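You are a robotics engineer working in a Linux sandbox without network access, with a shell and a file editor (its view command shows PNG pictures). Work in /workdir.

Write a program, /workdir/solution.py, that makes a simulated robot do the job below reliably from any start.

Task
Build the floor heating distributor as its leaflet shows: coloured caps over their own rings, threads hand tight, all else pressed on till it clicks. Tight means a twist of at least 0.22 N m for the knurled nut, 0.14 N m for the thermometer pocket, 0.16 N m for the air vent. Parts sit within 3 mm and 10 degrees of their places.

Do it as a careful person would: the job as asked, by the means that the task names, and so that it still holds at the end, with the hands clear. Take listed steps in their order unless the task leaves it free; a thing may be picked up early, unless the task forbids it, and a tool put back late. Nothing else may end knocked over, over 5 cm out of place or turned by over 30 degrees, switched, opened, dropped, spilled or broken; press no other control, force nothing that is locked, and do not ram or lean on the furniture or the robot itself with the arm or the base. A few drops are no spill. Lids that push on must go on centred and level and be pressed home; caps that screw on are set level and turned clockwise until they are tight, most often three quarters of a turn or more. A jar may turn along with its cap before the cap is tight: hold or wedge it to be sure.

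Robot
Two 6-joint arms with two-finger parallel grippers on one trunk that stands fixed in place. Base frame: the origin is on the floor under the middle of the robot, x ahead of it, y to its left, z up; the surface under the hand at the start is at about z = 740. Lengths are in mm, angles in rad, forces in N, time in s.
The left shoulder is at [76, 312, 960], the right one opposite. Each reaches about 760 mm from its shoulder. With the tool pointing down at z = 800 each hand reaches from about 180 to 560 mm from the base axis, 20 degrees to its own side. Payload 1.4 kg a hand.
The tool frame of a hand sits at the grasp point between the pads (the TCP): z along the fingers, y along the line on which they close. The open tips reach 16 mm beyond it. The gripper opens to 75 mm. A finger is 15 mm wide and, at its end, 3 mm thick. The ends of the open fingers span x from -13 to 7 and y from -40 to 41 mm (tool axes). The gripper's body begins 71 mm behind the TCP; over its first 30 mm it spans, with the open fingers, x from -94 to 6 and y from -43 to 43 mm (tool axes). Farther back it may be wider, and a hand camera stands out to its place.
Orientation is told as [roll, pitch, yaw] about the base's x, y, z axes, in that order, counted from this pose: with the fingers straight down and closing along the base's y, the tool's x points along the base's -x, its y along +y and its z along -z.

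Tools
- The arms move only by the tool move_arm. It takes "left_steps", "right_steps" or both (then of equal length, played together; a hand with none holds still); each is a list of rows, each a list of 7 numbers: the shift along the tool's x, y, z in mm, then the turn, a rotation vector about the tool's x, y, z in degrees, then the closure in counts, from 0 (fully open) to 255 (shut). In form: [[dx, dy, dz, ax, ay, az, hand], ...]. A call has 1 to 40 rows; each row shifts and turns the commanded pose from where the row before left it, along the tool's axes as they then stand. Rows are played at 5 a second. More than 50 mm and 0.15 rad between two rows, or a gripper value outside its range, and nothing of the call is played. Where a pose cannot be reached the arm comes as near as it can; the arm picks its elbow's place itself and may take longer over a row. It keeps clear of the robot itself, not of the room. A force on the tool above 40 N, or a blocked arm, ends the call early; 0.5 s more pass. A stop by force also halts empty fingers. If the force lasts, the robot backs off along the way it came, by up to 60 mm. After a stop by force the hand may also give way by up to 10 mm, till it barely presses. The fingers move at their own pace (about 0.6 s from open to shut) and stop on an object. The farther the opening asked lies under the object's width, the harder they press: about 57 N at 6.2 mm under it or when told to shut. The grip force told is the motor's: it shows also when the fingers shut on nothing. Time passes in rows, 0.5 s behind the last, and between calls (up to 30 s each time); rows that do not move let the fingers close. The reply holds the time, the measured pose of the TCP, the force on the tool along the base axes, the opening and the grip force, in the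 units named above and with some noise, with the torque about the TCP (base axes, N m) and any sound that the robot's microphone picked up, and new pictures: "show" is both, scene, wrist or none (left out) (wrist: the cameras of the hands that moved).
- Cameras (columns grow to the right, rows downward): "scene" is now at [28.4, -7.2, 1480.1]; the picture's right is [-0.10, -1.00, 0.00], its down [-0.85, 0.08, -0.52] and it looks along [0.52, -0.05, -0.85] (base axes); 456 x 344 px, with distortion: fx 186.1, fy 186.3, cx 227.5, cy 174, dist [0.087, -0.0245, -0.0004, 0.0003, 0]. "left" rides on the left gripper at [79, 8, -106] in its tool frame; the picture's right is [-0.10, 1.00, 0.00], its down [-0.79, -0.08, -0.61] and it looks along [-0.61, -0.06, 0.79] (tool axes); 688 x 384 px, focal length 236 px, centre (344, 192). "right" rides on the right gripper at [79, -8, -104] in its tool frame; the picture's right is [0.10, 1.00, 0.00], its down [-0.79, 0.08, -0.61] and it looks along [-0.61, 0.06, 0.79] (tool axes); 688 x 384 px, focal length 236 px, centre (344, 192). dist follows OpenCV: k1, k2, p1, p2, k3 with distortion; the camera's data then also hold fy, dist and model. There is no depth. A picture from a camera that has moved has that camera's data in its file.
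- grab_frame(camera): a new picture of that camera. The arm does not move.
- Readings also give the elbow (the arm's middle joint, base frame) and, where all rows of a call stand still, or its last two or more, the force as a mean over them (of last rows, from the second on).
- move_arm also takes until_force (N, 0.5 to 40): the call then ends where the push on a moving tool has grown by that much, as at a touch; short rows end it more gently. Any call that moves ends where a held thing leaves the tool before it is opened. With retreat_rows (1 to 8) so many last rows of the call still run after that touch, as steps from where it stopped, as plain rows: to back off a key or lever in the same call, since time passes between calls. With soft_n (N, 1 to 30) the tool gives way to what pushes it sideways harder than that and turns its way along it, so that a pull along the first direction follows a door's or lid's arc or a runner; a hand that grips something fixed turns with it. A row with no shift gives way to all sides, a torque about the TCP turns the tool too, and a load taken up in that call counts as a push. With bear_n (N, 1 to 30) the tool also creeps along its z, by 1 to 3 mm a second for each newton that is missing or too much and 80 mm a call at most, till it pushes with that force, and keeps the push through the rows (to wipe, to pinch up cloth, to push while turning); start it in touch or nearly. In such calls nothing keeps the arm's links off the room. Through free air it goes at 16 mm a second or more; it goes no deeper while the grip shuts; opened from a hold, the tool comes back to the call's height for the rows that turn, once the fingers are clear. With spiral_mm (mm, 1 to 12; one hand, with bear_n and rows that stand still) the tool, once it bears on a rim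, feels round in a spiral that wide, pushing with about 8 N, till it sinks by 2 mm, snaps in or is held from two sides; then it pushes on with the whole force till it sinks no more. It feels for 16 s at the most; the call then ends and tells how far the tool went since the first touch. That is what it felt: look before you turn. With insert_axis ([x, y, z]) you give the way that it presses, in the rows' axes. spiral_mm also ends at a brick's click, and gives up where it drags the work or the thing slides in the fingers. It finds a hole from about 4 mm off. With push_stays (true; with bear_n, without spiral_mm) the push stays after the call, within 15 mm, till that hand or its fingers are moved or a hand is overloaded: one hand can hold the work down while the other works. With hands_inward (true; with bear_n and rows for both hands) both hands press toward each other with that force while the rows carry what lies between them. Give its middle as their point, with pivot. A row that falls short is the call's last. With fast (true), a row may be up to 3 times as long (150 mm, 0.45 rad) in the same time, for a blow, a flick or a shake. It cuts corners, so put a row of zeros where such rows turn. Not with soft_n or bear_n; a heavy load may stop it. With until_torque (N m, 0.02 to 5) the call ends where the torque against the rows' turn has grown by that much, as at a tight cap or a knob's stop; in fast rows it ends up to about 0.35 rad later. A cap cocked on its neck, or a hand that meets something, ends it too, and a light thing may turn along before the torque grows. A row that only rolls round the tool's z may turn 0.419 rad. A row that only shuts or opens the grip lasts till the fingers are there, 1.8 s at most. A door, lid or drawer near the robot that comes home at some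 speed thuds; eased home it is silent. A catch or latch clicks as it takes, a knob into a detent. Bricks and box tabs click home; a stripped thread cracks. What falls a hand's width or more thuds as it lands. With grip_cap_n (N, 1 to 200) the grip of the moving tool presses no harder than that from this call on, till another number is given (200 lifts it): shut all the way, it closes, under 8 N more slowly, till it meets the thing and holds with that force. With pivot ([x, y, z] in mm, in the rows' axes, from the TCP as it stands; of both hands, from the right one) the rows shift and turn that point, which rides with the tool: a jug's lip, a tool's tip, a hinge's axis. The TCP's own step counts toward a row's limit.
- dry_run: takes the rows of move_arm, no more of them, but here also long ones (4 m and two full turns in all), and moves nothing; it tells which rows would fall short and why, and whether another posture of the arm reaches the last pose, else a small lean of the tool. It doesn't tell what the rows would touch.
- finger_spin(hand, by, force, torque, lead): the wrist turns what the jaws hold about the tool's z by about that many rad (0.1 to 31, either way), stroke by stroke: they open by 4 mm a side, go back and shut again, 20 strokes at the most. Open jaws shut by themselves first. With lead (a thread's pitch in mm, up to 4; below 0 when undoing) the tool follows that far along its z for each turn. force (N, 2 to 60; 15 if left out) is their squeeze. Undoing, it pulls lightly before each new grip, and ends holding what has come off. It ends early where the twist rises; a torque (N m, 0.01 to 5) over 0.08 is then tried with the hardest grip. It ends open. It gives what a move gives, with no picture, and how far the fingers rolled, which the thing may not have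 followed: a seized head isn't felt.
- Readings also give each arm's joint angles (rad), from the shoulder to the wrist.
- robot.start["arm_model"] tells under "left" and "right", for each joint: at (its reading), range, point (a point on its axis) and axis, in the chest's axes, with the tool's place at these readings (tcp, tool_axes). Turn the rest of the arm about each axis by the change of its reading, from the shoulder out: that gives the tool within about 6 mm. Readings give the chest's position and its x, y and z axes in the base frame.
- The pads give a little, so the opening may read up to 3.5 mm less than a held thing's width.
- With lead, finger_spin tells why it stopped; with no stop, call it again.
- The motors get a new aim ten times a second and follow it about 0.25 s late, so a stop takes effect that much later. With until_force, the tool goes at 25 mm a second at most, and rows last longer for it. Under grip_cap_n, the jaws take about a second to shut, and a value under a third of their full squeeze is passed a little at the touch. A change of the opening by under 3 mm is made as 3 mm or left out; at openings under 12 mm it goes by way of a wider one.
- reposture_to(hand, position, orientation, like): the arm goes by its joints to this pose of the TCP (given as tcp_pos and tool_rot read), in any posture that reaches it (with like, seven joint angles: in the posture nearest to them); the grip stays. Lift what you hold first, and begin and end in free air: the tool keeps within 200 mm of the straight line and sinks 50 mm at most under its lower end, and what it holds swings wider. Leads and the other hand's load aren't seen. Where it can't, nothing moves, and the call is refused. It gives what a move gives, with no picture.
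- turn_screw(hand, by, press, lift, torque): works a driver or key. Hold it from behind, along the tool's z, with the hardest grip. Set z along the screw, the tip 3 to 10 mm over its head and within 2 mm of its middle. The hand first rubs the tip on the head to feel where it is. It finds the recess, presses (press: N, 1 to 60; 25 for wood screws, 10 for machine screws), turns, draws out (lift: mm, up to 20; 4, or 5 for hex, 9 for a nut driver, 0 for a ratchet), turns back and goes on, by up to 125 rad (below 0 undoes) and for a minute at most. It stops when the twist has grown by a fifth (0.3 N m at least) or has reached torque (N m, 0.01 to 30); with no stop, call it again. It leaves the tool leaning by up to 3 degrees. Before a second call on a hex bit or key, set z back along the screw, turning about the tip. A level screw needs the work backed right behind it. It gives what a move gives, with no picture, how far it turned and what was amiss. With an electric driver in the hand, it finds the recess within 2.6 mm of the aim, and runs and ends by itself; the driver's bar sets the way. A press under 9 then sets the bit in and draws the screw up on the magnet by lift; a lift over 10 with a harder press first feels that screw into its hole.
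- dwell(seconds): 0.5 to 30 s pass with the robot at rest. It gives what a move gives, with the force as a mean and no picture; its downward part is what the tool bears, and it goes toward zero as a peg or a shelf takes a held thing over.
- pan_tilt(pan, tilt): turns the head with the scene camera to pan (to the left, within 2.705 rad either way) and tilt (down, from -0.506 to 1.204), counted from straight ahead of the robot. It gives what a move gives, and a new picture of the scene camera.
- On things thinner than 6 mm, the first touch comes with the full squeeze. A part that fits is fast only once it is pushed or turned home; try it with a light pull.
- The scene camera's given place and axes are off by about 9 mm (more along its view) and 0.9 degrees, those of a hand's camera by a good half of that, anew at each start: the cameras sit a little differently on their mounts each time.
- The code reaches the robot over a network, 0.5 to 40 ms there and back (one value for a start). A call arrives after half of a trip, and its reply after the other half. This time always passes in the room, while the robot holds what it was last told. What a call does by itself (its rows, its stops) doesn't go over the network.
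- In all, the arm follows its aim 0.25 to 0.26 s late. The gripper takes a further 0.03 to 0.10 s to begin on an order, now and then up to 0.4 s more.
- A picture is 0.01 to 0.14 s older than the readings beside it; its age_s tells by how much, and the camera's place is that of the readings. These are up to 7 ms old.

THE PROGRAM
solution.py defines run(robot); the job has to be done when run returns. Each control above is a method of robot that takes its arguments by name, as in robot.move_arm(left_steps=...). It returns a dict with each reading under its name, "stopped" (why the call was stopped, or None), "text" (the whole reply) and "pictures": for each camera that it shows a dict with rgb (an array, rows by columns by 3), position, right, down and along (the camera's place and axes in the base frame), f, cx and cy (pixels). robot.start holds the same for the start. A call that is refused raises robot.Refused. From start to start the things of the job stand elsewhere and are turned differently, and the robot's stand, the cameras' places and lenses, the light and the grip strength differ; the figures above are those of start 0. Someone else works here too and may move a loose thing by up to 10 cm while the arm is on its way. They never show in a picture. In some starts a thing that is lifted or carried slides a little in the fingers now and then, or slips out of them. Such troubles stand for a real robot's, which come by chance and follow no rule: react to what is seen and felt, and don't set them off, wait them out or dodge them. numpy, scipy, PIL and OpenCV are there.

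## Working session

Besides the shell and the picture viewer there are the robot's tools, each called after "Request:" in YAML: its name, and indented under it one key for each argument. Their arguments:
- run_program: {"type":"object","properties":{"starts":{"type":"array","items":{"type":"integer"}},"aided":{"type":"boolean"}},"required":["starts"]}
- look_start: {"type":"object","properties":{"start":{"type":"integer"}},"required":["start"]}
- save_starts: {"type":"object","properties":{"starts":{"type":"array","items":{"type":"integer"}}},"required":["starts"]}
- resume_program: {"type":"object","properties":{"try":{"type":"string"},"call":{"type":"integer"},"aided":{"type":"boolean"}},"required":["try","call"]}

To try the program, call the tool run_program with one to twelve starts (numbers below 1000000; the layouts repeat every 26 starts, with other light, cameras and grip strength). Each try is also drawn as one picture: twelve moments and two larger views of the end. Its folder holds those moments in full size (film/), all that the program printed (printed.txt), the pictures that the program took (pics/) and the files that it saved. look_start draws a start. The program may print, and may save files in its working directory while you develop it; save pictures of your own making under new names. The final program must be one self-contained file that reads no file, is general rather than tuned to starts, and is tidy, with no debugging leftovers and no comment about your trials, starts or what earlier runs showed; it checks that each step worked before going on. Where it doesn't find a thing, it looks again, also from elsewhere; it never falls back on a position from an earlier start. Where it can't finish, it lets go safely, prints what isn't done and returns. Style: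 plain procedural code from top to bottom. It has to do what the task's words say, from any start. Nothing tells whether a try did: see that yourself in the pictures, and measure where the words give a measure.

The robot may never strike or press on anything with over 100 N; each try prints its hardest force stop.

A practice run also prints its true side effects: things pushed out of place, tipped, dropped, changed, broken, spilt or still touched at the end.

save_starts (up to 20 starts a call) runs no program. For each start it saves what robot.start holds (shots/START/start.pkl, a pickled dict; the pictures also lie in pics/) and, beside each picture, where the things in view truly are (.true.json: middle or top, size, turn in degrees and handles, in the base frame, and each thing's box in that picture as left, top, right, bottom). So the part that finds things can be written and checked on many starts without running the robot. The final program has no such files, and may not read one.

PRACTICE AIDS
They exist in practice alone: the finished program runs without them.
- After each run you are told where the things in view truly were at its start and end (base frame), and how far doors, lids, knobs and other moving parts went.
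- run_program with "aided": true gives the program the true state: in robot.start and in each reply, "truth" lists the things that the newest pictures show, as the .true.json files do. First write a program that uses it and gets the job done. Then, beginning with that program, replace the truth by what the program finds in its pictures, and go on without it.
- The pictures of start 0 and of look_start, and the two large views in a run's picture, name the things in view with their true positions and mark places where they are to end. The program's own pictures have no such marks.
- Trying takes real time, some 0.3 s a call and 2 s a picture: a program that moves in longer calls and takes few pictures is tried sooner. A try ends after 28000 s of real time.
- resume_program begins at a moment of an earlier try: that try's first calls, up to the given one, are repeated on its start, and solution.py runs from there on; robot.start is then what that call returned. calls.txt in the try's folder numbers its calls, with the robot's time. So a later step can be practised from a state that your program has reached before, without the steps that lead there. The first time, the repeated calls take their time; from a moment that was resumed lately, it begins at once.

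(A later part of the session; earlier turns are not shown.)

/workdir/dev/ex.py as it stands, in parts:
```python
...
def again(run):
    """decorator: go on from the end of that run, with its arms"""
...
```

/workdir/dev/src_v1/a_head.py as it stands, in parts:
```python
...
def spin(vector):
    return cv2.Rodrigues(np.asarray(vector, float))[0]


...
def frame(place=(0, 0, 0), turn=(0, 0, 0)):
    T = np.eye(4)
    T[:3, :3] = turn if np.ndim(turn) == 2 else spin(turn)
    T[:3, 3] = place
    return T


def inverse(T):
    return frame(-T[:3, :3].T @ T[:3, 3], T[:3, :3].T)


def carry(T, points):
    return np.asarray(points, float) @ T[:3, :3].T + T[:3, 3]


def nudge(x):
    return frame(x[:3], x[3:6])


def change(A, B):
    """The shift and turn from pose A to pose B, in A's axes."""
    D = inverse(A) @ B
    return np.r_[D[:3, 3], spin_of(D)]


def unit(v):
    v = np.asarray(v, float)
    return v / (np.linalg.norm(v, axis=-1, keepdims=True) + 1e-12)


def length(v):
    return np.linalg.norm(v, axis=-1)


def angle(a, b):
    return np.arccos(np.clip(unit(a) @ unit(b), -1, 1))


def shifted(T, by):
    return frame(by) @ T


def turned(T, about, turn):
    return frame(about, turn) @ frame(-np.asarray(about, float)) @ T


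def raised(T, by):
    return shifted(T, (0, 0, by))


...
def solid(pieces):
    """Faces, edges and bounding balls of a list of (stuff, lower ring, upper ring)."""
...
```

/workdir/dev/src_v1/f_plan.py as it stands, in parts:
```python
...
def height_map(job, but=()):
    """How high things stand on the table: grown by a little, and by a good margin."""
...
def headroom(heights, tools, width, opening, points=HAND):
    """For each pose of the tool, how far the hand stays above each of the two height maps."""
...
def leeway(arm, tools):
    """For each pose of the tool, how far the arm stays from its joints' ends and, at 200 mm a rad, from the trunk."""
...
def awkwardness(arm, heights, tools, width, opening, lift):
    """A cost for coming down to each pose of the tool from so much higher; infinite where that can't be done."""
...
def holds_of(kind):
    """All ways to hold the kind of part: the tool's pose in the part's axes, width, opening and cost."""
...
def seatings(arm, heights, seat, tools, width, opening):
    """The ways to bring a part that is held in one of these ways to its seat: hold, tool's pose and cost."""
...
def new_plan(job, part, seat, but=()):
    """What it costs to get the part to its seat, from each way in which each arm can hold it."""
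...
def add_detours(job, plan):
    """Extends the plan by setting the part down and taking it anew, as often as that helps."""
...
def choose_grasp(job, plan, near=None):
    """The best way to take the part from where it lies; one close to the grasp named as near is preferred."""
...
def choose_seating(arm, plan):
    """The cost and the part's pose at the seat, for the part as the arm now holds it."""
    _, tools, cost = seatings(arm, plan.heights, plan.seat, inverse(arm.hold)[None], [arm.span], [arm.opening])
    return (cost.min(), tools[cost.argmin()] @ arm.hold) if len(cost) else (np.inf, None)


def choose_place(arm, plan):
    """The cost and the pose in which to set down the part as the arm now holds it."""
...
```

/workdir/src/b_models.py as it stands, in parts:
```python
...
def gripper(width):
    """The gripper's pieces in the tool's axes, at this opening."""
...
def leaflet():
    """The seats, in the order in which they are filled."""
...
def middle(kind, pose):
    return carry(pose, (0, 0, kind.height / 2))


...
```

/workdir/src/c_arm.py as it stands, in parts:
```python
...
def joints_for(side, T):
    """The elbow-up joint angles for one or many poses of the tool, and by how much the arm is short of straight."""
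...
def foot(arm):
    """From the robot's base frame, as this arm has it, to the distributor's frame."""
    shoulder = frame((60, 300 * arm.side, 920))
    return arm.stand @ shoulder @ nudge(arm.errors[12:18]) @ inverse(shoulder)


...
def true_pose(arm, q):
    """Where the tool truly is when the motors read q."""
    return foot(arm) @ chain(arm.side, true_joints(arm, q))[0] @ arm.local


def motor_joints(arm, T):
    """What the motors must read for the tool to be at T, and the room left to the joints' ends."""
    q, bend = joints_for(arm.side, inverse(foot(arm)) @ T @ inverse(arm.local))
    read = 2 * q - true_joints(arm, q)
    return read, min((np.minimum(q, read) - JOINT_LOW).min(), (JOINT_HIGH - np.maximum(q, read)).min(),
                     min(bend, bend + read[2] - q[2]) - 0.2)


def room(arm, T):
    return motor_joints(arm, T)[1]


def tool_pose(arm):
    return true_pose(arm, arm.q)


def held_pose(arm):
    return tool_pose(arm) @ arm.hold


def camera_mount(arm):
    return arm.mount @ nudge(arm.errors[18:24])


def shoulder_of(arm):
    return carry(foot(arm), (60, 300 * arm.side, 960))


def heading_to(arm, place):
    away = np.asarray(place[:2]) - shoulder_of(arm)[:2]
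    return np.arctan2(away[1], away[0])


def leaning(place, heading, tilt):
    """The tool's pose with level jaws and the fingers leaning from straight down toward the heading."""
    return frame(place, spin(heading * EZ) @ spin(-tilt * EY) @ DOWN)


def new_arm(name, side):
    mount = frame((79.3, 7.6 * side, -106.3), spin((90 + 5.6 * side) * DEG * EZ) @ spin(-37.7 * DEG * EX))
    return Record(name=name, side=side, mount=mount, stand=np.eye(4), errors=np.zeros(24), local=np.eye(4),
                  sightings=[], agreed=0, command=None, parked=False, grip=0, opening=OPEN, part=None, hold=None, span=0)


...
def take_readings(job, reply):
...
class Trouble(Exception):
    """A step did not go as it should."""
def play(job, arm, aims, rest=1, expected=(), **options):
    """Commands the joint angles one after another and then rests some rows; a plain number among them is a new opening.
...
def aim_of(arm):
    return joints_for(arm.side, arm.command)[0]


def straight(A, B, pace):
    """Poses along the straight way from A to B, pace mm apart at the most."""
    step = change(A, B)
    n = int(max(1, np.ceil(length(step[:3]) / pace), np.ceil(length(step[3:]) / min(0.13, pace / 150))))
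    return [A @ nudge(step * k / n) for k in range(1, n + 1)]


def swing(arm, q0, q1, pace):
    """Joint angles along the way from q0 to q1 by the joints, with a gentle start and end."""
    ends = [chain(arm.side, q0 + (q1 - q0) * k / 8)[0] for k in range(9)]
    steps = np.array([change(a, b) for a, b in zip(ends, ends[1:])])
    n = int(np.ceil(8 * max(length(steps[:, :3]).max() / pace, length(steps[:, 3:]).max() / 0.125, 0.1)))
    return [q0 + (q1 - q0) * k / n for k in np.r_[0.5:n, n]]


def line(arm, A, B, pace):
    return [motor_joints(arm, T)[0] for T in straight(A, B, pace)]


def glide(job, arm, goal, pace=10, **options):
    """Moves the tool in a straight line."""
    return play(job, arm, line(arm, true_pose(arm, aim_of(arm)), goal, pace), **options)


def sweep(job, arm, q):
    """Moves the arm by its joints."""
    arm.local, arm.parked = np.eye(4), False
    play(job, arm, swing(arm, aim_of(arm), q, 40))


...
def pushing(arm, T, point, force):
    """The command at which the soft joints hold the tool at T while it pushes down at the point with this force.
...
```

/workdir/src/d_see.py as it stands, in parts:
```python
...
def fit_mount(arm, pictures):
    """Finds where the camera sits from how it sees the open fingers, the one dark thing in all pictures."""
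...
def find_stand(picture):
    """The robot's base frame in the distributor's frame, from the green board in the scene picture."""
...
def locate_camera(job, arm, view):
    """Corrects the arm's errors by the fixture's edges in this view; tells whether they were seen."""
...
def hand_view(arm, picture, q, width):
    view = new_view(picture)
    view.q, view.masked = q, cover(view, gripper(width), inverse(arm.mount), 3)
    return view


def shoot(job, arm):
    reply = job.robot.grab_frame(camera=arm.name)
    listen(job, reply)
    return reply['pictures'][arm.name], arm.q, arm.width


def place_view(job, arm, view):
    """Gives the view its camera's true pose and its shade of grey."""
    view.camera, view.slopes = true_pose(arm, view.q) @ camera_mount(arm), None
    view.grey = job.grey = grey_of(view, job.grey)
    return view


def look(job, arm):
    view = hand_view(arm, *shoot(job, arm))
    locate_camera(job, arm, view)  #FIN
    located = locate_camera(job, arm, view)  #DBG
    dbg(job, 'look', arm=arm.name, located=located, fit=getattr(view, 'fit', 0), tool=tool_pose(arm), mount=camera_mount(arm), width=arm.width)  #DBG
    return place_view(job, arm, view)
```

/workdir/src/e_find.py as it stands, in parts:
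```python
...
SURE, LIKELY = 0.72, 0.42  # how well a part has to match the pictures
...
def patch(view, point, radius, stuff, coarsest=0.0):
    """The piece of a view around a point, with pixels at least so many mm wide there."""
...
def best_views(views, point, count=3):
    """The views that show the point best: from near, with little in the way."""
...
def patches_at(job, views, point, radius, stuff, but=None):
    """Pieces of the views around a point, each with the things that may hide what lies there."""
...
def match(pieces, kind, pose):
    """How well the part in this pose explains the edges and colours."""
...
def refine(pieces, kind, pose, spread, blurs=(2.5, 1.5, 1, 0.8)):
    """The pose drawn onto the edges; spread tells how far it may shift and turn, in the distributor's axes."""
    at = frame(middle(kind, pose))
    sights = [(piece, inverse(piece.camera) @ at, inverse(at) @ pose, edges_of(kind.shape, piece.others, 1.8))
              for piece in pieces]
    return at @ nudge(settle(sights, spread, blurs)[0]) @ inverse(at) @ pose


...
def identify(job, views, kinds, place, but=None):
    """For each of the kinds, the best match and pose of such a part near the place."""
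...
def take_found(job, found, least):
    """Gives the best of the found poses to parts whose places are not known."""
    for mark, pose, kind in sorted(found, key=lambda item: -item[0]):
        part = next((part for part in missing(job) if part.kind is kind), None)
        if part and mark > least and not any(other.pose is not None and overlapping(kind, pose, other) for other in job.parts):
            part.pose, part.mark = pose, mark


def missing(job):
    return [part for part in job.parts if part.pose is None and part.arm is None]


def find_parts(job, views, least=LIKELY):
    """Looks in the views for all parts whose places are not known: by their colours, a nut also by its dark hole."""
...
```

```bash
cd /workdir; cat > src/g_move.py <<'EOF'


# ----------------------------------------------------------------------------------- getting about

HOVER = 40
PARK = (250, 480, 980, 0, 0)
MIDWAY = (360, 260, 980, 0, 20)


def posture(arm, x, y, z, heading, tilt):
    """Joint angles for a pose that is told in the robot's base frame, for the left arm and in degrees."""
    return joints_for(arm.side, leaning((x, y * arm.side, z), heading * arm.side * DEG, tilt * DEG))[0]


def lifted(arm, T, level):
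    """The pose over this one at the level, drawn back toward the shoulder as far as the reach demands."""
    back = np.r_[unit((shoulder_of(arm) - T[:3, 3])[:2]), 0]
    poses = np.array([shifted(T, max(level - T[2, 3], 0) * (EZ + slope * back)) for slope in (0, 0.15, 0.3, 0.5, -0.3, 0.8)])
    return poses[np.argmax(leeway(arm, poses) > -0.02)]


def route(arm, heights, start, goal, opening):
    """Joint angles along a free way up, across and down, with the change of the jaws' opening; None if there is none."""
    points, widths = HAND, (arm.width, max(arm.width, opening or 0), opening or arm.width)
    if arm.part:
        points = np.vstack([HAND, np.pad(carry(arm.hold, arm.part.kind.corners), ((0, 0), (0, 2)))]).astype(np.float32)
    far = length((goal - start)[:2, 3]) > 60
    for level in (0, 80, 110, 140, 170, 200, 240):
        up, over = lifted(arm, start, level), lifted(arm, goal, level)
        ends = [motor_joints(arm, T)[0] for T in (up, over)]
        legs = [straight(up, start, 6), [up, *(true_pose(arm, q) for q in swing(arm, *ends, 10))], straight(over, goal, 6)]
        rising, across, sinking = (headroom(heights, np.array(leg), width, width, points) for leg, width in zip(legs, widths))
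        lowest = headroom(np.zeros((1, *MAP_SIZE), np.float32), np.array(legs[1]), widths[1], widths[1], points)[0].min()
        if (across[1].min() > (18 if far else 8) and (lowest > 72 or not far)
                and all(leg[0].min() > min(leg[0][-1], 4) - 0.5 for leg in (rising, sinking))
                and leeway(arm, np.array(legs[1])).min() > min(leeway(arm, np.array([start, goal])).min(), 0) - 0.03):
            return (line(arm, start, up, 22) * (level > start[2, 3]) + [opening] * bool(opening) + swing(arm, *ends, 35)
                    + line(arm, over, goal, 18) * (level > goal[2, 3]))
    return None


def travel(job, arm, goal, opening=None):
    """Brings the tool to the goal, over all that stands on the table."""
    arm.local, arm.parked = np.eye(4), False
    heights, start = height_map(job), true_pose(arm, aim_of(arm))
    ways = [route(arm, heights, start, goal, opening)]
    if ways[0] is None:
        midway = true_pose(arm, posture(arm, *MIDWAY))
        ways = [route(arm, heights, start, midway, None), route(arm, heights, midway, goal, opening)]
    if any(way is None for way in ways):
        raise Trouble('there is no free way')
    play(job, arm, sum(ways, []), rest=2)
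    miss = change(arm.command, arm.read)
    astray = length(miss[:3]) > 6 or length(miss[3:]) > 0.04
    dbg(job, 'travel', arm=arm.name, goal=goal, miss=miss, rows=len(sum(ways, [])), legs=len(ways))  #DBG
    arm.command = arm.command @ nudge(miss * (1 if astray else 0.25))
    if astray:
        glide(job, arm, goal)


def park(job, arm):
    if not arm.parked:
        travel(job, arm, true_pose(arm, posture(arm, *PARK)), None if arm.part else OPEN)
        arm.parked = True


def reach(job, arm, goal, opening=None):
    """Travels to the goal once the other arm is out of the way."""
    park(job, job.arms[arm is job.arms[0]])
    travel(job, arm, goal, opening)


def steer(job, arm, goal, rises, point=(0, 0, 0)):
    """Comes down over the goal in steps; tells the pose to command for the tool's point to get there though the arm trails."""
    aim = goal
    for rise in rises:
        glide(job, arm, raised(aim, rise), pace=8)
        aim = shifted(aim, 0.6 * (carry(raised(goal, rise), point) - carry(tool_pose(arm), point)))
    return aim


def rise(job, arm, by=HOVER, pace=12):
    """Lifts the tool straight up, as far as the arm can."""
    start = true_pose(arm, aim_of(arm))
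    heights = [height for height in np.linspace(by, 0, 9) if room(arm, raised(start, height)) > -0.02]
    glide(job, arm, raised(start, max(heights, default=0)), pace)
EOF
cat > src/h_survey.py <<'EOF'


# --------------------------------------------------------------------------------- looking around

# Views in the robot's base frame, for the left arm: x, y, z, heading and tilt in degrees.
SURVEY = ((450, 140, 1000, -22, 25), (450, 60, 940, -35, 15), (330, 70, 980, -15, 0), (330, 260, 980, 0, 0),
          (330, 450, 980, 10, 0), (450, 450, 980, 5, 22), (480, 300, 970, -5, 22))
# Views close to the distributor, in its frame: x, y, z, heading beyond the straight one, tilt and roll.
CLOSE_VIEWS = ((-130, 150, 200, -30, 42, 0), (-90, 100, 150, 0, 52, 0), (-150, 60, 170, 32, 45, 0), (-170, 120, 190, 0, 30, 25))
# From where a place is searched: heading beyond the straight one, and how steeply the camera looks down.
SEARCH_VIEWS = ((0, 70), (40, 55), (-40, 55), (0, 88), (0, 45), (25, 35), (-25, 35), (0, 25))


def survey(job, arm):
    """Looks over this arm's half of the table and at the distributor, which also calibrates the arm."""
    shots = []
    for place in SURVEY:
        sweep(job, arm, posture(arm, *place))
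        shots.append(shoot(job, arm))
    if not arm.sightings:
        fit_mount(arm, [shot[0] for shot in shots])
    views = [hand_view(arm, *shot) for shot in shots]
    for k in (0, 1, 6, 5, 2, 3, 4):
        locate_camera(job, arm, views[k])
        views[k].slopes = None
    for x, y, z, heading, tilt, roll in CLOSE_VIEWS if arm.agreed >= 3 else ():
        place = np.array([x, y * arm.side, z], float)
        poses = [leaning(at, heading_to(arm, at) + heading * arm.side * DEG, tilt * DEG) @ frame(turn=roll * DEG * EZ)
                 for at in place - np.outer(np.arange(0, 200, 15), np.r_[unit(place[:2] - shoulder_of(arm)[:2]), 0])]
        for T in [T for T in poses if room(arm, T) > 0.08][:1]:
            sweep(job, arm, motor_joints(arm, T)[0])
            views.append(look(job, arm))
    arm.local = np.eye(4)
    views = [place_view(job, arm, view) for view in views]
    park(job, arm)
    return views


def get_to_know(job):
    """Finds the distributor, calibrates both arms on it and finds the loose parts."""
    picture, views = job.reply['pictures']['scene'], []
    for arm in job.arms:
        sweep(job, arm, posture(arm, *PARK))
        arm.parked = True
    for arm in job.arms:
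        for _ in range(3):
            arm.stand, arm.errors, arm.sightings, arm.agreed = find_stand(picture), np.zeros(24), [], 0
            seen = survey(job, arm)
            dbg(job, 'survey', arm=arm.name, agreed=arm.agreed, fits=[round(float(getattr(v, 'fit', 0)), 2) for v in seen])  #DBG
            if arm.agreed >= 5:
                break
            picture = job.robot.grab_frame(camera='scene')['pictures']['scene']
        else:
            raise Trouble('the distributor is not found')
        views += seen
    find_parts(job, views)
    return views


def inspect(job, place, count):
    """Views of the place from several sides."""
    heights, offers = np.maximum(height_map(job), 66), []
    for arm in job.arms:
        poses = []
        for heading, steepness in SEARCH_VIEWS:
            T = leaning((0, 0, 0), heading_to(arm, place) + heading * DEG, (64 - steepness) * DEG)
            T = shifted(T, place - carry(T @ arm.mount, (0, -55, 255)))
            T = raised(T, max(0, 20 - headroom(heights, T[None], OPEN, OPEN)[1][0]))
            poses += [T] if leeway(arm, T[None])[0] > 0.03 else []
        offers.append((-min(len(poses), count), length(place - shoulder_of(arm)), arm, poses[:count]))
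    *_, arm, poses = min(offers, key=lambda offer: offer[:2])
    views = []
    for T in poses:
        reach(job, arm, T, OPEN)
        views.append(look(job, arm))
    return views


def search(job, last, views=()):
    """Looks for the parts whose places are not known: around where one was last, then all over the table."""
    grid = [np.array([x, y, 10.0]) for x in (-300, -110) for y in range(-475, 500, 190)]
    views = list(views)
    for n, place in enumerate([last, *sorted(grid, key=lambda place: length(place - last))]):
        if not missing(job):
            return
        new = inspect(job, place, 2 if n else 3)
        views += new
        if new:
            find_in_seats(job, new)
            find_parts(job, new, LIKELY + (0.15 if n else 0.08))
        dbg(job, 'search', place=place, views=len(new), missing=[part.kind.name for part in missing(job)])  #DBG
    if missing(job) and views:
        find_parts(job, views)


def seen_at(job, views, kind, pose, spread, but=None):
    """The match and the pose of a part that is about in this pose."""
    place = middle(kind, pose)
    pieces = patches_at(job, best_views(views, place) or views, place, kind.reach + 15, kind.stuff, but)
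    pose = refine(pieces, kind, pose, spread)
    return match(pieces, kind, pose), pose


def find_in_seats(job, views):
    """Looks whether the part that is due has fallen onto its seat."""
    seat = next(seat for seat in job.seats if not seat.done)
    for part in [part for part in missing(job) if part.kind is seat.kind and seat.part is None][:1]:
        low = seat.pose[2, 3] + seat.loose
        mark, pose = max((seen_at(job, views, part.kind, raised(seat.pose, z - seat.pose[2, 3]), (1, 1, 3, 0.05, 0.05, 0.05))
                          for z in np.linspace(low, seat.mouth, 4)), key=lambda fit: fit[0])
        if mark > LIKELY + 0.15:
            part.pose = pose
            if pose[2, 3] < low + 2:
                part.seat, seat.part = seat, part


def lose(job, part, place):
    """Notes that the part is not where it was thought to be."""
    if part.arm:
        part.arm.part = None
    if part.seat:
        part.seat.part, part.seat.done = None, False
    part.pose, part.arm, part.seat, job.lost_at = None, None, None, np.r_[place[:2], 10]


def see_again(job, arm, part):
    """Looks at a lying part from near and corrects its pose."""
    view, place = look(job, arm), middle(part.kind, part.pose)
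    mark, pose = seen_at(job, [view], part.kind, part.pose, (2, 2, 1, 0.01, 0.01, 0.15), part)
    sunk = pose[2, 3] - part.pose[2, 3]
    own = mark  #DBG
    for other_mark, other, _ in identify(job, [view], [part.kind], place, part):
        if other_mark > mark + 0.06:
            mark, pose, sunk = other_mark, other, 0
    dbg(job, 'see_again', kind=part.kind.name, own=own, mark=mark, was=part.pose, pose=pose, sunk=sunk)  #DBG
    if mark < LIKELY - 0.07:
        job.empty_spots.append(place)
        lose(job, part, place)
        raise Trouble('the part is not where it was')
    part.pose = raised(pose, -sunk)
    arm.local = arm.local @ frame(-sunk * tool_pose(arm)[2, :3])


def see_hold(job, arm, view, firm=1.0):
    """Corrects how the part sits in the fingers; tells whether it has slid."""
    kind, before = arm.part.kind, arm.hold
    own = Record(**{**vars(view), 'camera': camera_mount(arm), 'masked': np.zeros_like(view.masked)})
    pieces = [patch(own, middle(kind, before), kind.reach + 25, kind.stuff)]
    pieces[0].others = [(solid(gripper(arm.width + 1.2)), inverse(own.camera))]
    twist = 0.05 if kind.name == 'handle' else 0.015
    spins = [frame(turn=a * DEG * EZ) for a in ((0, 15, 30, 45) if kind.name == 'pocket' else (0,))]
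    fits = [refine(pieces, kind, before @ T, (firm, 0.6, firm, twist, 0.012 * firm, twist)) for T in spins]
    mark, arm.hold = max(((match(pieces, kind, T), T) for T in fits), key=lambda fit: fit[0])
    starts = [turned(shifted(arm.hold, (x, 0, z)), PADS[0][0], turn * EY)
              for x, z, turn in product((0, -6, 6), (0, -6, 6), (0, -0.25, 0.25))]
    starts.sort(key=lambda T: -match(pieces, kind, T))
    fits = [refine(pieces, kind, T, (4, 0.8, 4, 0.04, 0.15, 0.04)) for T in [arm.hold, *starts[:2]]]
    loose_mark, loose = max(((match(pieces, kind, T), T) for T in fits), key=lambda fit: fit[0])
    if loose_mark > max(mark + 0.06, LIKELY):
        arm.hold = loose
    slid = length(middle(kind, arm.hold) - middle(kind, before)) > 3 or angle(arm.hold[:3, 2], before[:3, 2]) > 3 * DEG
    dbg(job, 'see_hold', kind=kind.name, mark=mark, loose=loose_mark, before=before, hold=arm.hold, slid=slid, pose=held_pose(arm))  #DBG
    return slid
EOF
cat > src/i_skills.py <<'EOF'


# ------------------------------------------------------------------------ taking and setting down

def close_on(job, arm, tool, width):
    """Comes down with open jaws to this pose of the tool and shuts them on something of this width."""
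    aim = steer(job, arm, tool, (14, 5, 0))
    if length((tool_pose(arm) - tool)[:3, 3]) > 1.5:
        glide(job, arm, aim)
    dbg(job, 'close_on', miss=change(tool, tool_pose(arm)), tool=tool)  #DBG
    if length((tool_pose(arm) - tool)[:3, 3]) > 5:
        raise Trouble('the fingers are held up')
    play(job, arm, [0])
    check_grip(arm, width)


def check_grip(arm, width):
    if abs(arm.width + 1.2 - width) > 4:
        raise Trouble(f'the jaws closed to {arm.width:.0f} mm on a part of {width:.0f} mm')


def take(job, plan):
    """Picks the part up from where it lies."""
    part, grasp = plan.part, choose_grasp(job, plan)
    for _ in range(4):
        if grasp.cost == np.inf:
            raise Trouble('the part cannot be taken')
        arm, earlier = grasp.arm, grasp
        dbg(job, 'grasp', kind=part.kind.name, arm=arm.name, cost=grasp.cost, awkward=grasp.awkward, makeshift=grasp.makeshift, tool=grasp.tool, width=grasp.width, pose=part.pose)  #DBG
        reach(job, arm, raised(grasp.tool, HOVER), grasp.opening)
        see_again(job, arm, part)
        grasp = choose_grasp(job, plan, near=earlier)
        if grasp.cost < np.inf and grasp.arm is arm and grasp.opening == earlier.opening:
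            step = change(earlier.tool, grasp.tool)
            if length(step[:3]) < 8 and length(step[3:]) < 0.2:
                break
    else:
        raise Trouble('the part is not seen clearly')
    arm.opening = grasp.opening
    part.failed.append(grasp.tool)
    glide(job, arm, raised(grasp.tool, HOVER - 8), rest=0)
    close_on(job, arm, grasp.tool, grasp.width)
    miss = change(grasp.tool, tool_pose(arm))
    arm.hold = nudge(-miss * (1, 0, 1, 0, 1, 0)) @ inverse(grasp.tool) @ part.pose
    arm.part, arm.span, arm.makeshift, arm.taken_from = part, grasp.width, grasp.makeshift, part.pose
    part.arm, part.pose = arm, None
    rise(job, arm)
    part.failed.pop()
    see_hold(job, arm, look(job, arm), 1.3)


def let_go(job, arm, pose=None):
    """Opens the jaws and lifts the hand; a part that it held stays in this pose."""
    if arm.part:
        arm.part.arm, arm.part.pose, arm.part = None, pose, None
    play(job, arm, [arm.opening])
    rise(job, arm)


def set_down(job, arm, pose):
    """Sets the held part down in this pose, unless it has slid in the fingers on the way."""
    part = arm.part
    dbg(job, 'set_down', kind=part.kind.name, pose=pose)  #DBG
    reach(job, arm, raised(pose, 25) @ inverse(arm.hold))
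    if not see_hold(job, arm, look(job, arm)):
        tool = pose @ inverse(arm.hold)
        glide(job, arm, raised(steer(job, arm, tool, (10, 3)), -1), pace=2)
        let_go(job, arm, shifted(pose, (held_pose(arm) - pose)[:3, 3] * (1, 1, 0)))
        see_again(job, arm, part)


# --------------------------------------------------------------------------------- filling a seat

# Where a part feels for its way in, one after another: mm beyond the seat's axis as the hand sees it, and to the left.
AIMS = ((-1, 0), (-1, 0), (0.8, 0), (-2.6, 0), (-1, 1.2), (-1, -1.2), (2.4, 0), (-4.2, 0), (0.8, 1.2), (0.8, -1.2))


def axis_of(job, view, seat):
    """Where the seat's mouth is seen: on the part that bears it, if there is one."""
    mouth = np.r_[seat.pose[:2, 3], seat.mouth]
    bases = [other.part for other in job.seats if other.done and other.pose[1, 3] == seat.pose[1, 3]][:1]
    for base in bases:
        mark, pose = seen_at(job, [view], base.kind, base.seat.pose, (0.4, 0.4, 1, 0.008, 0.008, 0.2), base)
        dbg(job, 'axis_of', kind=base.kind.name, mark=mark, pose=pose)  #DBG
        if mark > LIKELY:
            return np.r_[carry(pose @ inverse(base.seat.pose), mouth)[:2], seat.mouth]
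    return mouth


def feel_down(job, arm, seat, aim):
    """Lowers the held part from its seat's mouth, where aim has the tool, as long as it follows; tells whether it went in."""
    stop = seat.pose[2, 3] + seat.loose
    for height in np.maximum(np.arange(seat.mouth - 6, stop - 7, -6), stop - 2):
        glide(job, arm, raised(aim, height - seat.mouth), pace=2)
        x, y, z = held_pose(arm)[:3, 3] - (*seat.pose[:2, 3], 0)
        dbg(job, 'feel', height=height, foot=np.array([x, y, z]), force=arm.force)  #DBG
        if z > height + 3.6 or np.hypot(x, y) > 4:
            break
    return z < seat.mouth - 2.8 and np.hypot(x, y) < 4


def wriggle(job, arm, seat):
    """Works a part that has begun to go in down to its stop; tells whether it got there."""
    pose = held_pose(arm)
    tool = frame((*seat.pose[:2, 3], pose[2, 3]), spin(np.cross(pose[:3, 2], EZ)) @ pose[:3, :3]) @ inverse(arm.hold)
    stop, pad = seat.pose[2, 3] + seat.loose, carry(tool, PADS[0][0])
    turns = [T for T in (turned(tool, seat.pose[:3, 3], a * DEG * EZ) for a in (0, 4, 0, -4, 0, 0)) if room(arm, T) > 0]
    play(job, arm, [q for T in turns for q in [pushing(arm, T, pad, 6)] * 2])
    glide(job, arm, raised(tool, stop - 1 - pose[2, 3]), pace=5)
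    dbg(job, 'wriggle', was=pose[:3, 3], foot=held_pose(arm)[:3, 3])  #DBG
    return held_pose(arm)[2, 3] < stop + 2.5


def put_in(job, arm, seat, pose):
    """Brings the held part to its seat and feels for the way in; tells whether it is in."""
    def tool_at(place):
        return frame(place, pose[:3, :3]) @ inverse(arm.hold)

    dbg(job, 'put_in', kind=seat.kind.name, arm=arm.name, tool=tool_at(pose[:3, 3]))  #DBG
    reach(job, arm, tool_at((*pose[:2, 3], seat.clear + 12)))
    job.clicked = False
    for along, across in AIMS:
        view = look(job, arm)
        if see_hold(job, arm, view):
            return False
        away = np.r_[unit(tool_pose(arm)[:2, 2]), 0]
        mouth = axis_of(job, view, seat)
        foot_point = arm.hold[:3, 3]
        if seat.clear > seat.mouth and held_pose(arm)[2, 3] > seat.clear:
            steer(job, arm, tool_at(mouth), (seat.clear - seat.mouth + 4,), foot_point)
        aim = steer(job, arm, tool_at(mouth + along * away + across * np.cross(EZ, away)), (8, 4.5, 2.5), foot_point)
        dbg(job, 'aimed', along=along, across=across, mouth=mouth, foot=held_pose(arm)[:3, 3])  #DBG
        if feel_down(job, arm, seat, aim):
            if held_pose(arm)[2, 3] < seat.pose[2, 3] + seat.loose + 1 or wriggle(job, arm, seat) or seat.clicks:
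                return True
        glide(job, arm, raised(aim, 4), pace=4, rest=0)
        glide(job, arm, raised(tool_at(mouth), seat.clear - seat.mouth + 12))
    arm.makeshift = True
    raise Trouble('the part does not go in')


def push(job, arm, tool, point, forces):
    """Pushes down with one force after another till something clicks, and eases off again."""
    for force in forces:
        if job.clicked:
            break
        stop = play(job, arm, swing(arm, aim_of(arm), pushing(arm, tool, point, force), 14), rest=2, expected=('blocked', 'force'))
        dbg(job, 'push', force=force, read=arm.force, moved=(tool_pose(arm) - tool)[:3, 3], lag=(aim_of(arm) - arm.q) / DEG, stop=stop, clicked=job.clicked)  #DBG
        if stop:
            break
    play(job, arm, swing(arm, aim_of(arm), motor_joints(arm, tool)[0], 18))


def press_home(job, arm, seat, tool):
    """Presses the gripped part on till it clicks; tells whether it is fast."""
    point = np.r_[seat.pose[:2, 3], carry(tool, PADS[0][0])[2]]
    push(job, arm, tool, point, (9, 14, 19, 23, 27, 31, 35) if seat.clicks else (8,))
    if job.clicked or not seat.clicks:
        return True
    push(job, arm, tool, point, ())
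    play(job, arm, swing(arm, aim_of(arm), pushing(arm, tool, point, -4), 8), rest=3)
    fast = tool_pose(arm)[2, 3] < tool[2, 3] + 3.5
    dbg(job, 'pull', fast=fast, moved=(tool_pose(arm) - tool)[:3, 3])  #DBG
    push(job, arm, tool, point, ())
    return fast


def check_seat(job, arm, seat):
    """Looks at the part in its seat; tells how far it stands above its place."""
    part = seat.part
    for views in (lambda: [look(job, arm)], lambda: inspect(job, middle(part.kind, seat.pose), 2)):
        views = views()
        fits = [seen_at(job, views, part.kind, raised(seat.pose, by), (1, 1, 2, 0.02, 0.02, 0.3), part) for by in (0, 4.5) if views]
        mark, pose = max(fits, key=lambda fit: fit[0], default=(0, None))
        dbg(job, 'check_seat', kind=part.kind.name, mark=mark, off=None if pose is None else change(seat.pose, pose))  #DBG
        if mark > LIKELY - 0.1:
            return pose[2, 3] - seat.pose[2, 3]
    lose(job, part, seat.pose[:3, 3])
    raise Trouble('the part is not in its seat')


def deliver(job, arm, plan):
    """Puts the held part into its seat if it is held well for that, and else down where it can be taken better."""
    seat, part = plan.seat, plan.part
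    cost, pose = (np.inf, None) if arm.makeshift else choose_seating(arm, plan)
    if cost > DIRECT and plan.spots is None:
        add_detours(job, plan)
    other_cost, place = (np.inf, None) if plan.spots is None else choose_place(arm, plan)
    dbg(job, 'deliver', seat=cost, place=other_cost)  #DBG
    if cost == np.inf or other_cost < cost:
        set_down(job, arm, arm.taken_from if place is None else place)
    elif put_in(job, arm, seat, pose):
        part.seat, seat.part = seat, part
        tool = frame((*seat.pose[:2, 3], held_pose(arm)[2, 3]), pose[:3, :3]) @ inverse(arm.hold)
        fast = not seat.twist and press_home(job, arm, seat, tool)
        let_go(job, arm, raised(seat.pose, 0 if fast else seat.loose))
        seat.done = check_seat(job, arm, seat) < 3 and fast


def grip_in_seat(job, arm, seat, tool, width, opening):
    arm.opening = opening
    reach(job, arm, raised(tool, HOVER - 10), opening)
    check_seat(job, arm, seat)
    reach(job, arm, raised(tool, HOVER - 10))
    close_on(job, arm, tool, width)


def press_again(job, seat):
    """Takes a new and steep hold of a part that sits in its seat, and presses it home."""
    holds, heights, offers = holds_of(seat.kind), height_map(job, (seat.part,)), []
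    for arm in job.arms:
        k, tools, cost = seatings(arm, heights, seat, holds.tool, holds.width, holds.opening)
        offers += [(c + holds.cost[j] + 2 * (1 + T[2, 2]), arm, j, T) for c, j, T in zip(cost, k, tools) if c < np.inf]
    if not offers:
        raise Trouble('the seat is out of reach')
    _, arm, k, tool = min(offers, key=lambda offer: offer[0])
    grip_in_seat(job, arm, seat, raised(tool, seat.loose), holds.width[k], holds.opening[k])
    job.clicked = False
    fast = press_home(job, arm, seat, raised(tool, seat.loose))
    let_go(job, arm)
    seat.done = check_seat(job, arm, seat) < 3 and fast


# ---------------------------------------------------------------------------------------- threads

RESERVE = 10 * DEG  # of a stroke, for the last twist


def choose_stroke(job, seat):
    """The arm and hold that turn the part farthest at a time: the tool's pose at no turn, and the stroke's ends."""
    holds, heights, best = holds_of(seat.kind), height_map(job, (seat.part,)), Record(gain=-np.inf)
    turns = np.arange(-110, 111, 5) * DEG
    spun = seat.pose @ np.array([frame(turn=a * EZ) for a in turns])
    upright = (holds.tool[:, 2, 2] < -0.42) & (holds.tool[:, 2, 0] <= 0) & (abs(holds.tool[:, 2, 1]) < 0.01)
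    for arm, k in product(job.arms, np.flatnonzero(upright)):
        cost = awkwardness(arm, heights, spun @ holds.tool[k], holds.width[k], holds.opening[k], HOVER - 10)
        for steps in (26, 23, 20, 17, 14, 11, 8, 5):
            worst = np.lib.stride_tricks.sliding_window_view(cost, steps + 1).max(1)
            stroke = steps * 5 * DEG - RESERVE
            flats = 60 * DEG if seat.kind.name == 'pocket' and stroke > 59 * DEG else 0
            stroke = flats * int(stroke / flats + 0.01) if flats else stroke
            gain = np.log(stroke) - worst.min() - holds.cost[k] + 0.3 * bool(flats)
            if gain > best.gain:
                start = turns[worst.argmin() + steps]
                best = Record(gain=gain, arm=arm, tool=seat.pose @ holds.tool[k], width=holds.width[k], opening=holds.opening[k],
                              start=start, end=start - stroke, flats=flats)
    if best.gain == -np.inf:
        raise Trouble('the seat is out of reach')
    return best


def turn_of(arm):
    """How far the tool, with level jaws, is turned about the upright."""
    jaw = tool_pose(arm)[:3, 1]
    return np.arctan2(-jaw[0], jaw[1])


def twist_on(arm, seat):
    """The torque with which the part in the seat resists a clockwise turn."""
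    lever = (tool_pose(arm) - seat.pose)[:3, 3] @ foot(arm)[:3, :3]
    return arm.torque[2] + np.cross(lever, arm.force)[2] / 1000


def screw_in(job, seat):
    """Turns the part in the seat clockwise, stroke by stroke, till it is tight."""
    stroke, axis = choose_stroke(job, seat), seat.pose[:3, 3]
    arm, point = stroke.arm, carry(stroke.tool, PADS[0][0])
    dbg(job, 'stroke', arm=arm.name, start=stroke.start / DEG, end=stroke.end / DEG, tool=stroke.tool, gain=stroke.gain)  #DBG

    def arc(a, b, pace, force=0):
        turns = np.linspace(a, b, int(np.ceil(abs(b - a) / (pace * DEG) + 0.01)) + 1)[1:]
        return [pushing(arm, turned(stroke.tool, axis, turn * EZ), np.r_[axis[:2], point[2]], force) for turn in turns]

    def is_tight():
        """Twists on by degrees; tells whether the part then resists with a good deal more than what is asked."""
        start, twists = turn_of(arm), []
        for turn in start - np.arange(1, 8) * RESERVE / 7:
            play(job, arm, arc(turn, turn, 8), rest=2)
            twists.append(twist_on(arm, seat))
            if twists[-1] > seat.twist + 0.15:
                break
        dbg(job, 'tight', twists=np.round(twists, 2), turned=(start - turn_of(arm)) / DEG)  #DBG
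        play(job, arm, arc(turn_of(arm), turn_of(arm), 8), rest=0)
        return twists[-1] > seat.twist + 0.15 or np.median(twists[-3:]) > seat.twist + 0.08

    grip_in_seat(job, arm, seat, turned(stroke.tool, axis, stroke.start * EZ), stroke.width, stroke.opening)
    total, tight = 0, False
    for _ in range(int(1800 * DEG / (stroke.start - stroke.end)) + 3):
        start = turn_of(arm)
        fast = np.clip(start - (900 * DEG - total), stroke.end, start)
        turns = arc(start, fast, 8, 2) + arc(fast, stroke.end, 4, 2)
        stop = play(job, arm, turns, rest=0, expected=('torque',), until_torque=seat.twist + 0.04)
        total += start - turn_of(arm)
        dbg(job, 'turned', total=total / DEG, twist=twist_on(arm, seat), stop=bool(stop), width=arm.width, pad=carry(tool_pose(arm), PADS[0][0]), force=arm.force)  #DBG
        tight = (stop or twist_on(arm, seat) > seat.twist) and is_tight()
        if tight:
            break
        here, start = turn_of(arm), stroke.start
        if stroke.flats:
            start = here + stroke.flats * np.floor((start + 4 * DEG - here) / stroke.flats)
        back = arc(here, start, 8)
        play(job, arm, [*arc(here, here, 8), arm.opening, *back, back[-1], 0], rest=0)
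        check_grip(arm, stroke.width)
    let_go(job, arm)
    seat.done = check_seat(job, arm, seat) < 2.2 and tight
EOF
cat > src/j_run.py <<'EOF'


# ---------------------------------------------------------------------------------------- the job

DIRECT = 1.6  # the cost up to which a part is brought to its seat without a thought of setting it down on the way


def best_plan(job, seat):
    """The plan for the loose part that is brought to the seat most easily, or for one that is in its way."""
    plans = [new_plan(job, part, seat) for part in job.parts if part.kind is seat.kind and part.pose is not None and not part.seat]
    if not plans:
        raise Trouble('the part is not found')
    costs = [choose_grasp(job, plan).cost for plan in plans]
    if min(costs) > DIRECT:
        for plan in plans:
            add_detours(job, plan)
        costs = [choose_grasp(job, plan).cost for plan in plans]
    if min(costs) < np.inf:
        return plans[np.argmin(costs)]
    places = np.array([seat.pose[:3, 3]] + [plan.part.pose[:3, 3] for plan in plans])
    others = [(length(part.pose[:3, 3] - places).min(), part) for part in job.parts if part.pose is not None and not part.seat]
    for distance, other in sorted(others, key=lambda item: item[0]):
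        if distance < 160 and other.kind is not seat.kind and other.cleared < 2:
            plan = new_plan(job, other, next(own for own in job.seats if own.kind is other.kind and not own.done))
            add_detours(job, plan)
            if choose_grasp(job, plan).cost < np.inf:
                other.cleared += 1
                return plan
    for plan in plans:
        lose(job, plan.part, plan.part.pose[:3, 3])
    raise Trouble('the part cannot be taken')


def advance(job, seat):
    """Does the next thing that the seat needs."""
    holder = next((arm for arm in job.arms if arm.part), None)
    if holder:
        holder.makeshift |= job.plan.seat is not seat
        deliver(job, holder, job.plan)
    elif job.lost_at is not None:
        place, job.lost_at = job.lost_at, None
        search(job, place)
    elif seat.part:
        (screw_in if seat.twist else press_again)(job, seat)
    else:
        job.plan = best_plan(job, seat)
        take(job, job.plan)


def recover(job):
    """After a trouble: notes a part that has left the fingers, lets go of one that is in its seat, and lifts the hands."""
    for arm in job.arms:
        if arm.part and arm.width < 0.5 * arm.span:
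            lose(job, arm.part, tool_pose(arm)[:3, 3])
        if not arm.parked:
            try:
                if arm.part and not arm.part.seat:
                    rise(job, arm)
                else:
                    let_go(job, arm, arm.part and arm.part.seat.pose)
            except Trouble as trouble:
                print(f'While lifting the {arm.name} hand: {trouble}.')


def fill(job, seat):
    """Works on the seat till it is done; tells whether that came about."""
    for _ in range(30):
        try:
            advance(job, seat)
        except Trouble as trouble:
            print(f'{seat.kind.name}: {trouble}.')
            dbg(job, 'trouble', text=str(trouble))  #DBG
            recover(job)
            if job.lost_at is None and any(part.kind is seat.kind for part in missing(job)):
                job.lost_at = seat.pose[:3, 3] - 150 * EX
        if seat.done:
            seat.part.pose = seat.pose
            dbg(job, 'done', kind=seat.kind.name)  #DBG
            return True
    return False


def clear_hands(job):
    """Sets down what a hand still holds and parks both arms."""
    for arm in job.arms * 3:
        try:
            if arm.part:
                arm.makeshift = True
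                deliver(job, arm, job.plan)
            if not arm.part:
                park(job, arm)
        except Trouble:
            recover(job)


def new_job(robot):
    seats = leaflet()
    parts = [Record(kind=seat.kind, pose=None, arm=None, seat=None, failed=[], cleared=0) for seat in seats]
    job = Record(robot=robot, arms=[new_arm('left', 1), new_arm('right', -1)], seats=seats, parts=parts, plan=None,
                 lost_at=None, empty_spots=[], clicked=False, grey=np.zeros(3))
    take_readings(job, robot.start)
    for arm in job.arms:
        arm.command = arm.read
    return job


def run(robot):
    job = new_job(robot)
    try:
        views = get_to_know(job)
        dbg(job, 'found', parts=[(part.kind.name, part.pose, getattr(part, 'mark', 0)) for part in job.parts], arms=[vars(arm) for arm in job.arms])  #DBG
        search(job, np.array([-200.0, 0, 10]), views)
        del views
        for seat in job.seats:
            if not fill(job, seat):
                break
    except Trouble as trouble:
        print(f'Stopped: {trouble}.')
    clear_hands(job)
    left = [seat.kind.name for seat in job.seats if not seat.done]
    print('Not done: ' + ', '.join(left) + '.' if left else 'The distributor is built.')
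EOF
sed -i 's/part.pose, part.mark = pose, mark/part.pose = pose\n            part.mark = mark  #DBG/' src/e_find.py
sed -i 's/command=None, parked=False, grip=0, opening=OPEN, part=None, hold=None, span=0)/command=None, parked=False, grip=0, opening=OPEN,\n                  part=None, hold=None, span=0, makeshift=False, taken_from=None)/' src/c_arm.py; grep -n "mark" src/e_find.py | tail -8
```

```text
123:    gain = marks[1] - marks[0] - 0.03 - 0.1 * lean
124:    return (marks[0] + gain, leant) if gain > 0 and lean > 5 * DEG else (marks[0], flat)
178:            mark, pose = max(fits, key=lambda fit: fit[0] + 0.05 * (kind.height < 24 and fit[1][2, 2] > 0.8))
180:                found.append((mark, pose, kind))
220:    for mark, pose, kind in sorted(found, key=lambda item: -item[0]):
222:        if part and mark > least and not any(other.pose is not None and overlapping(kind, pose, other) for other in job.parts):
224:            part.mark = mark  #DBG
242:                    found += [(mark - doubt, *rest) for mark, *rest in identify(job, views, list(kinds.values()), place)]
```

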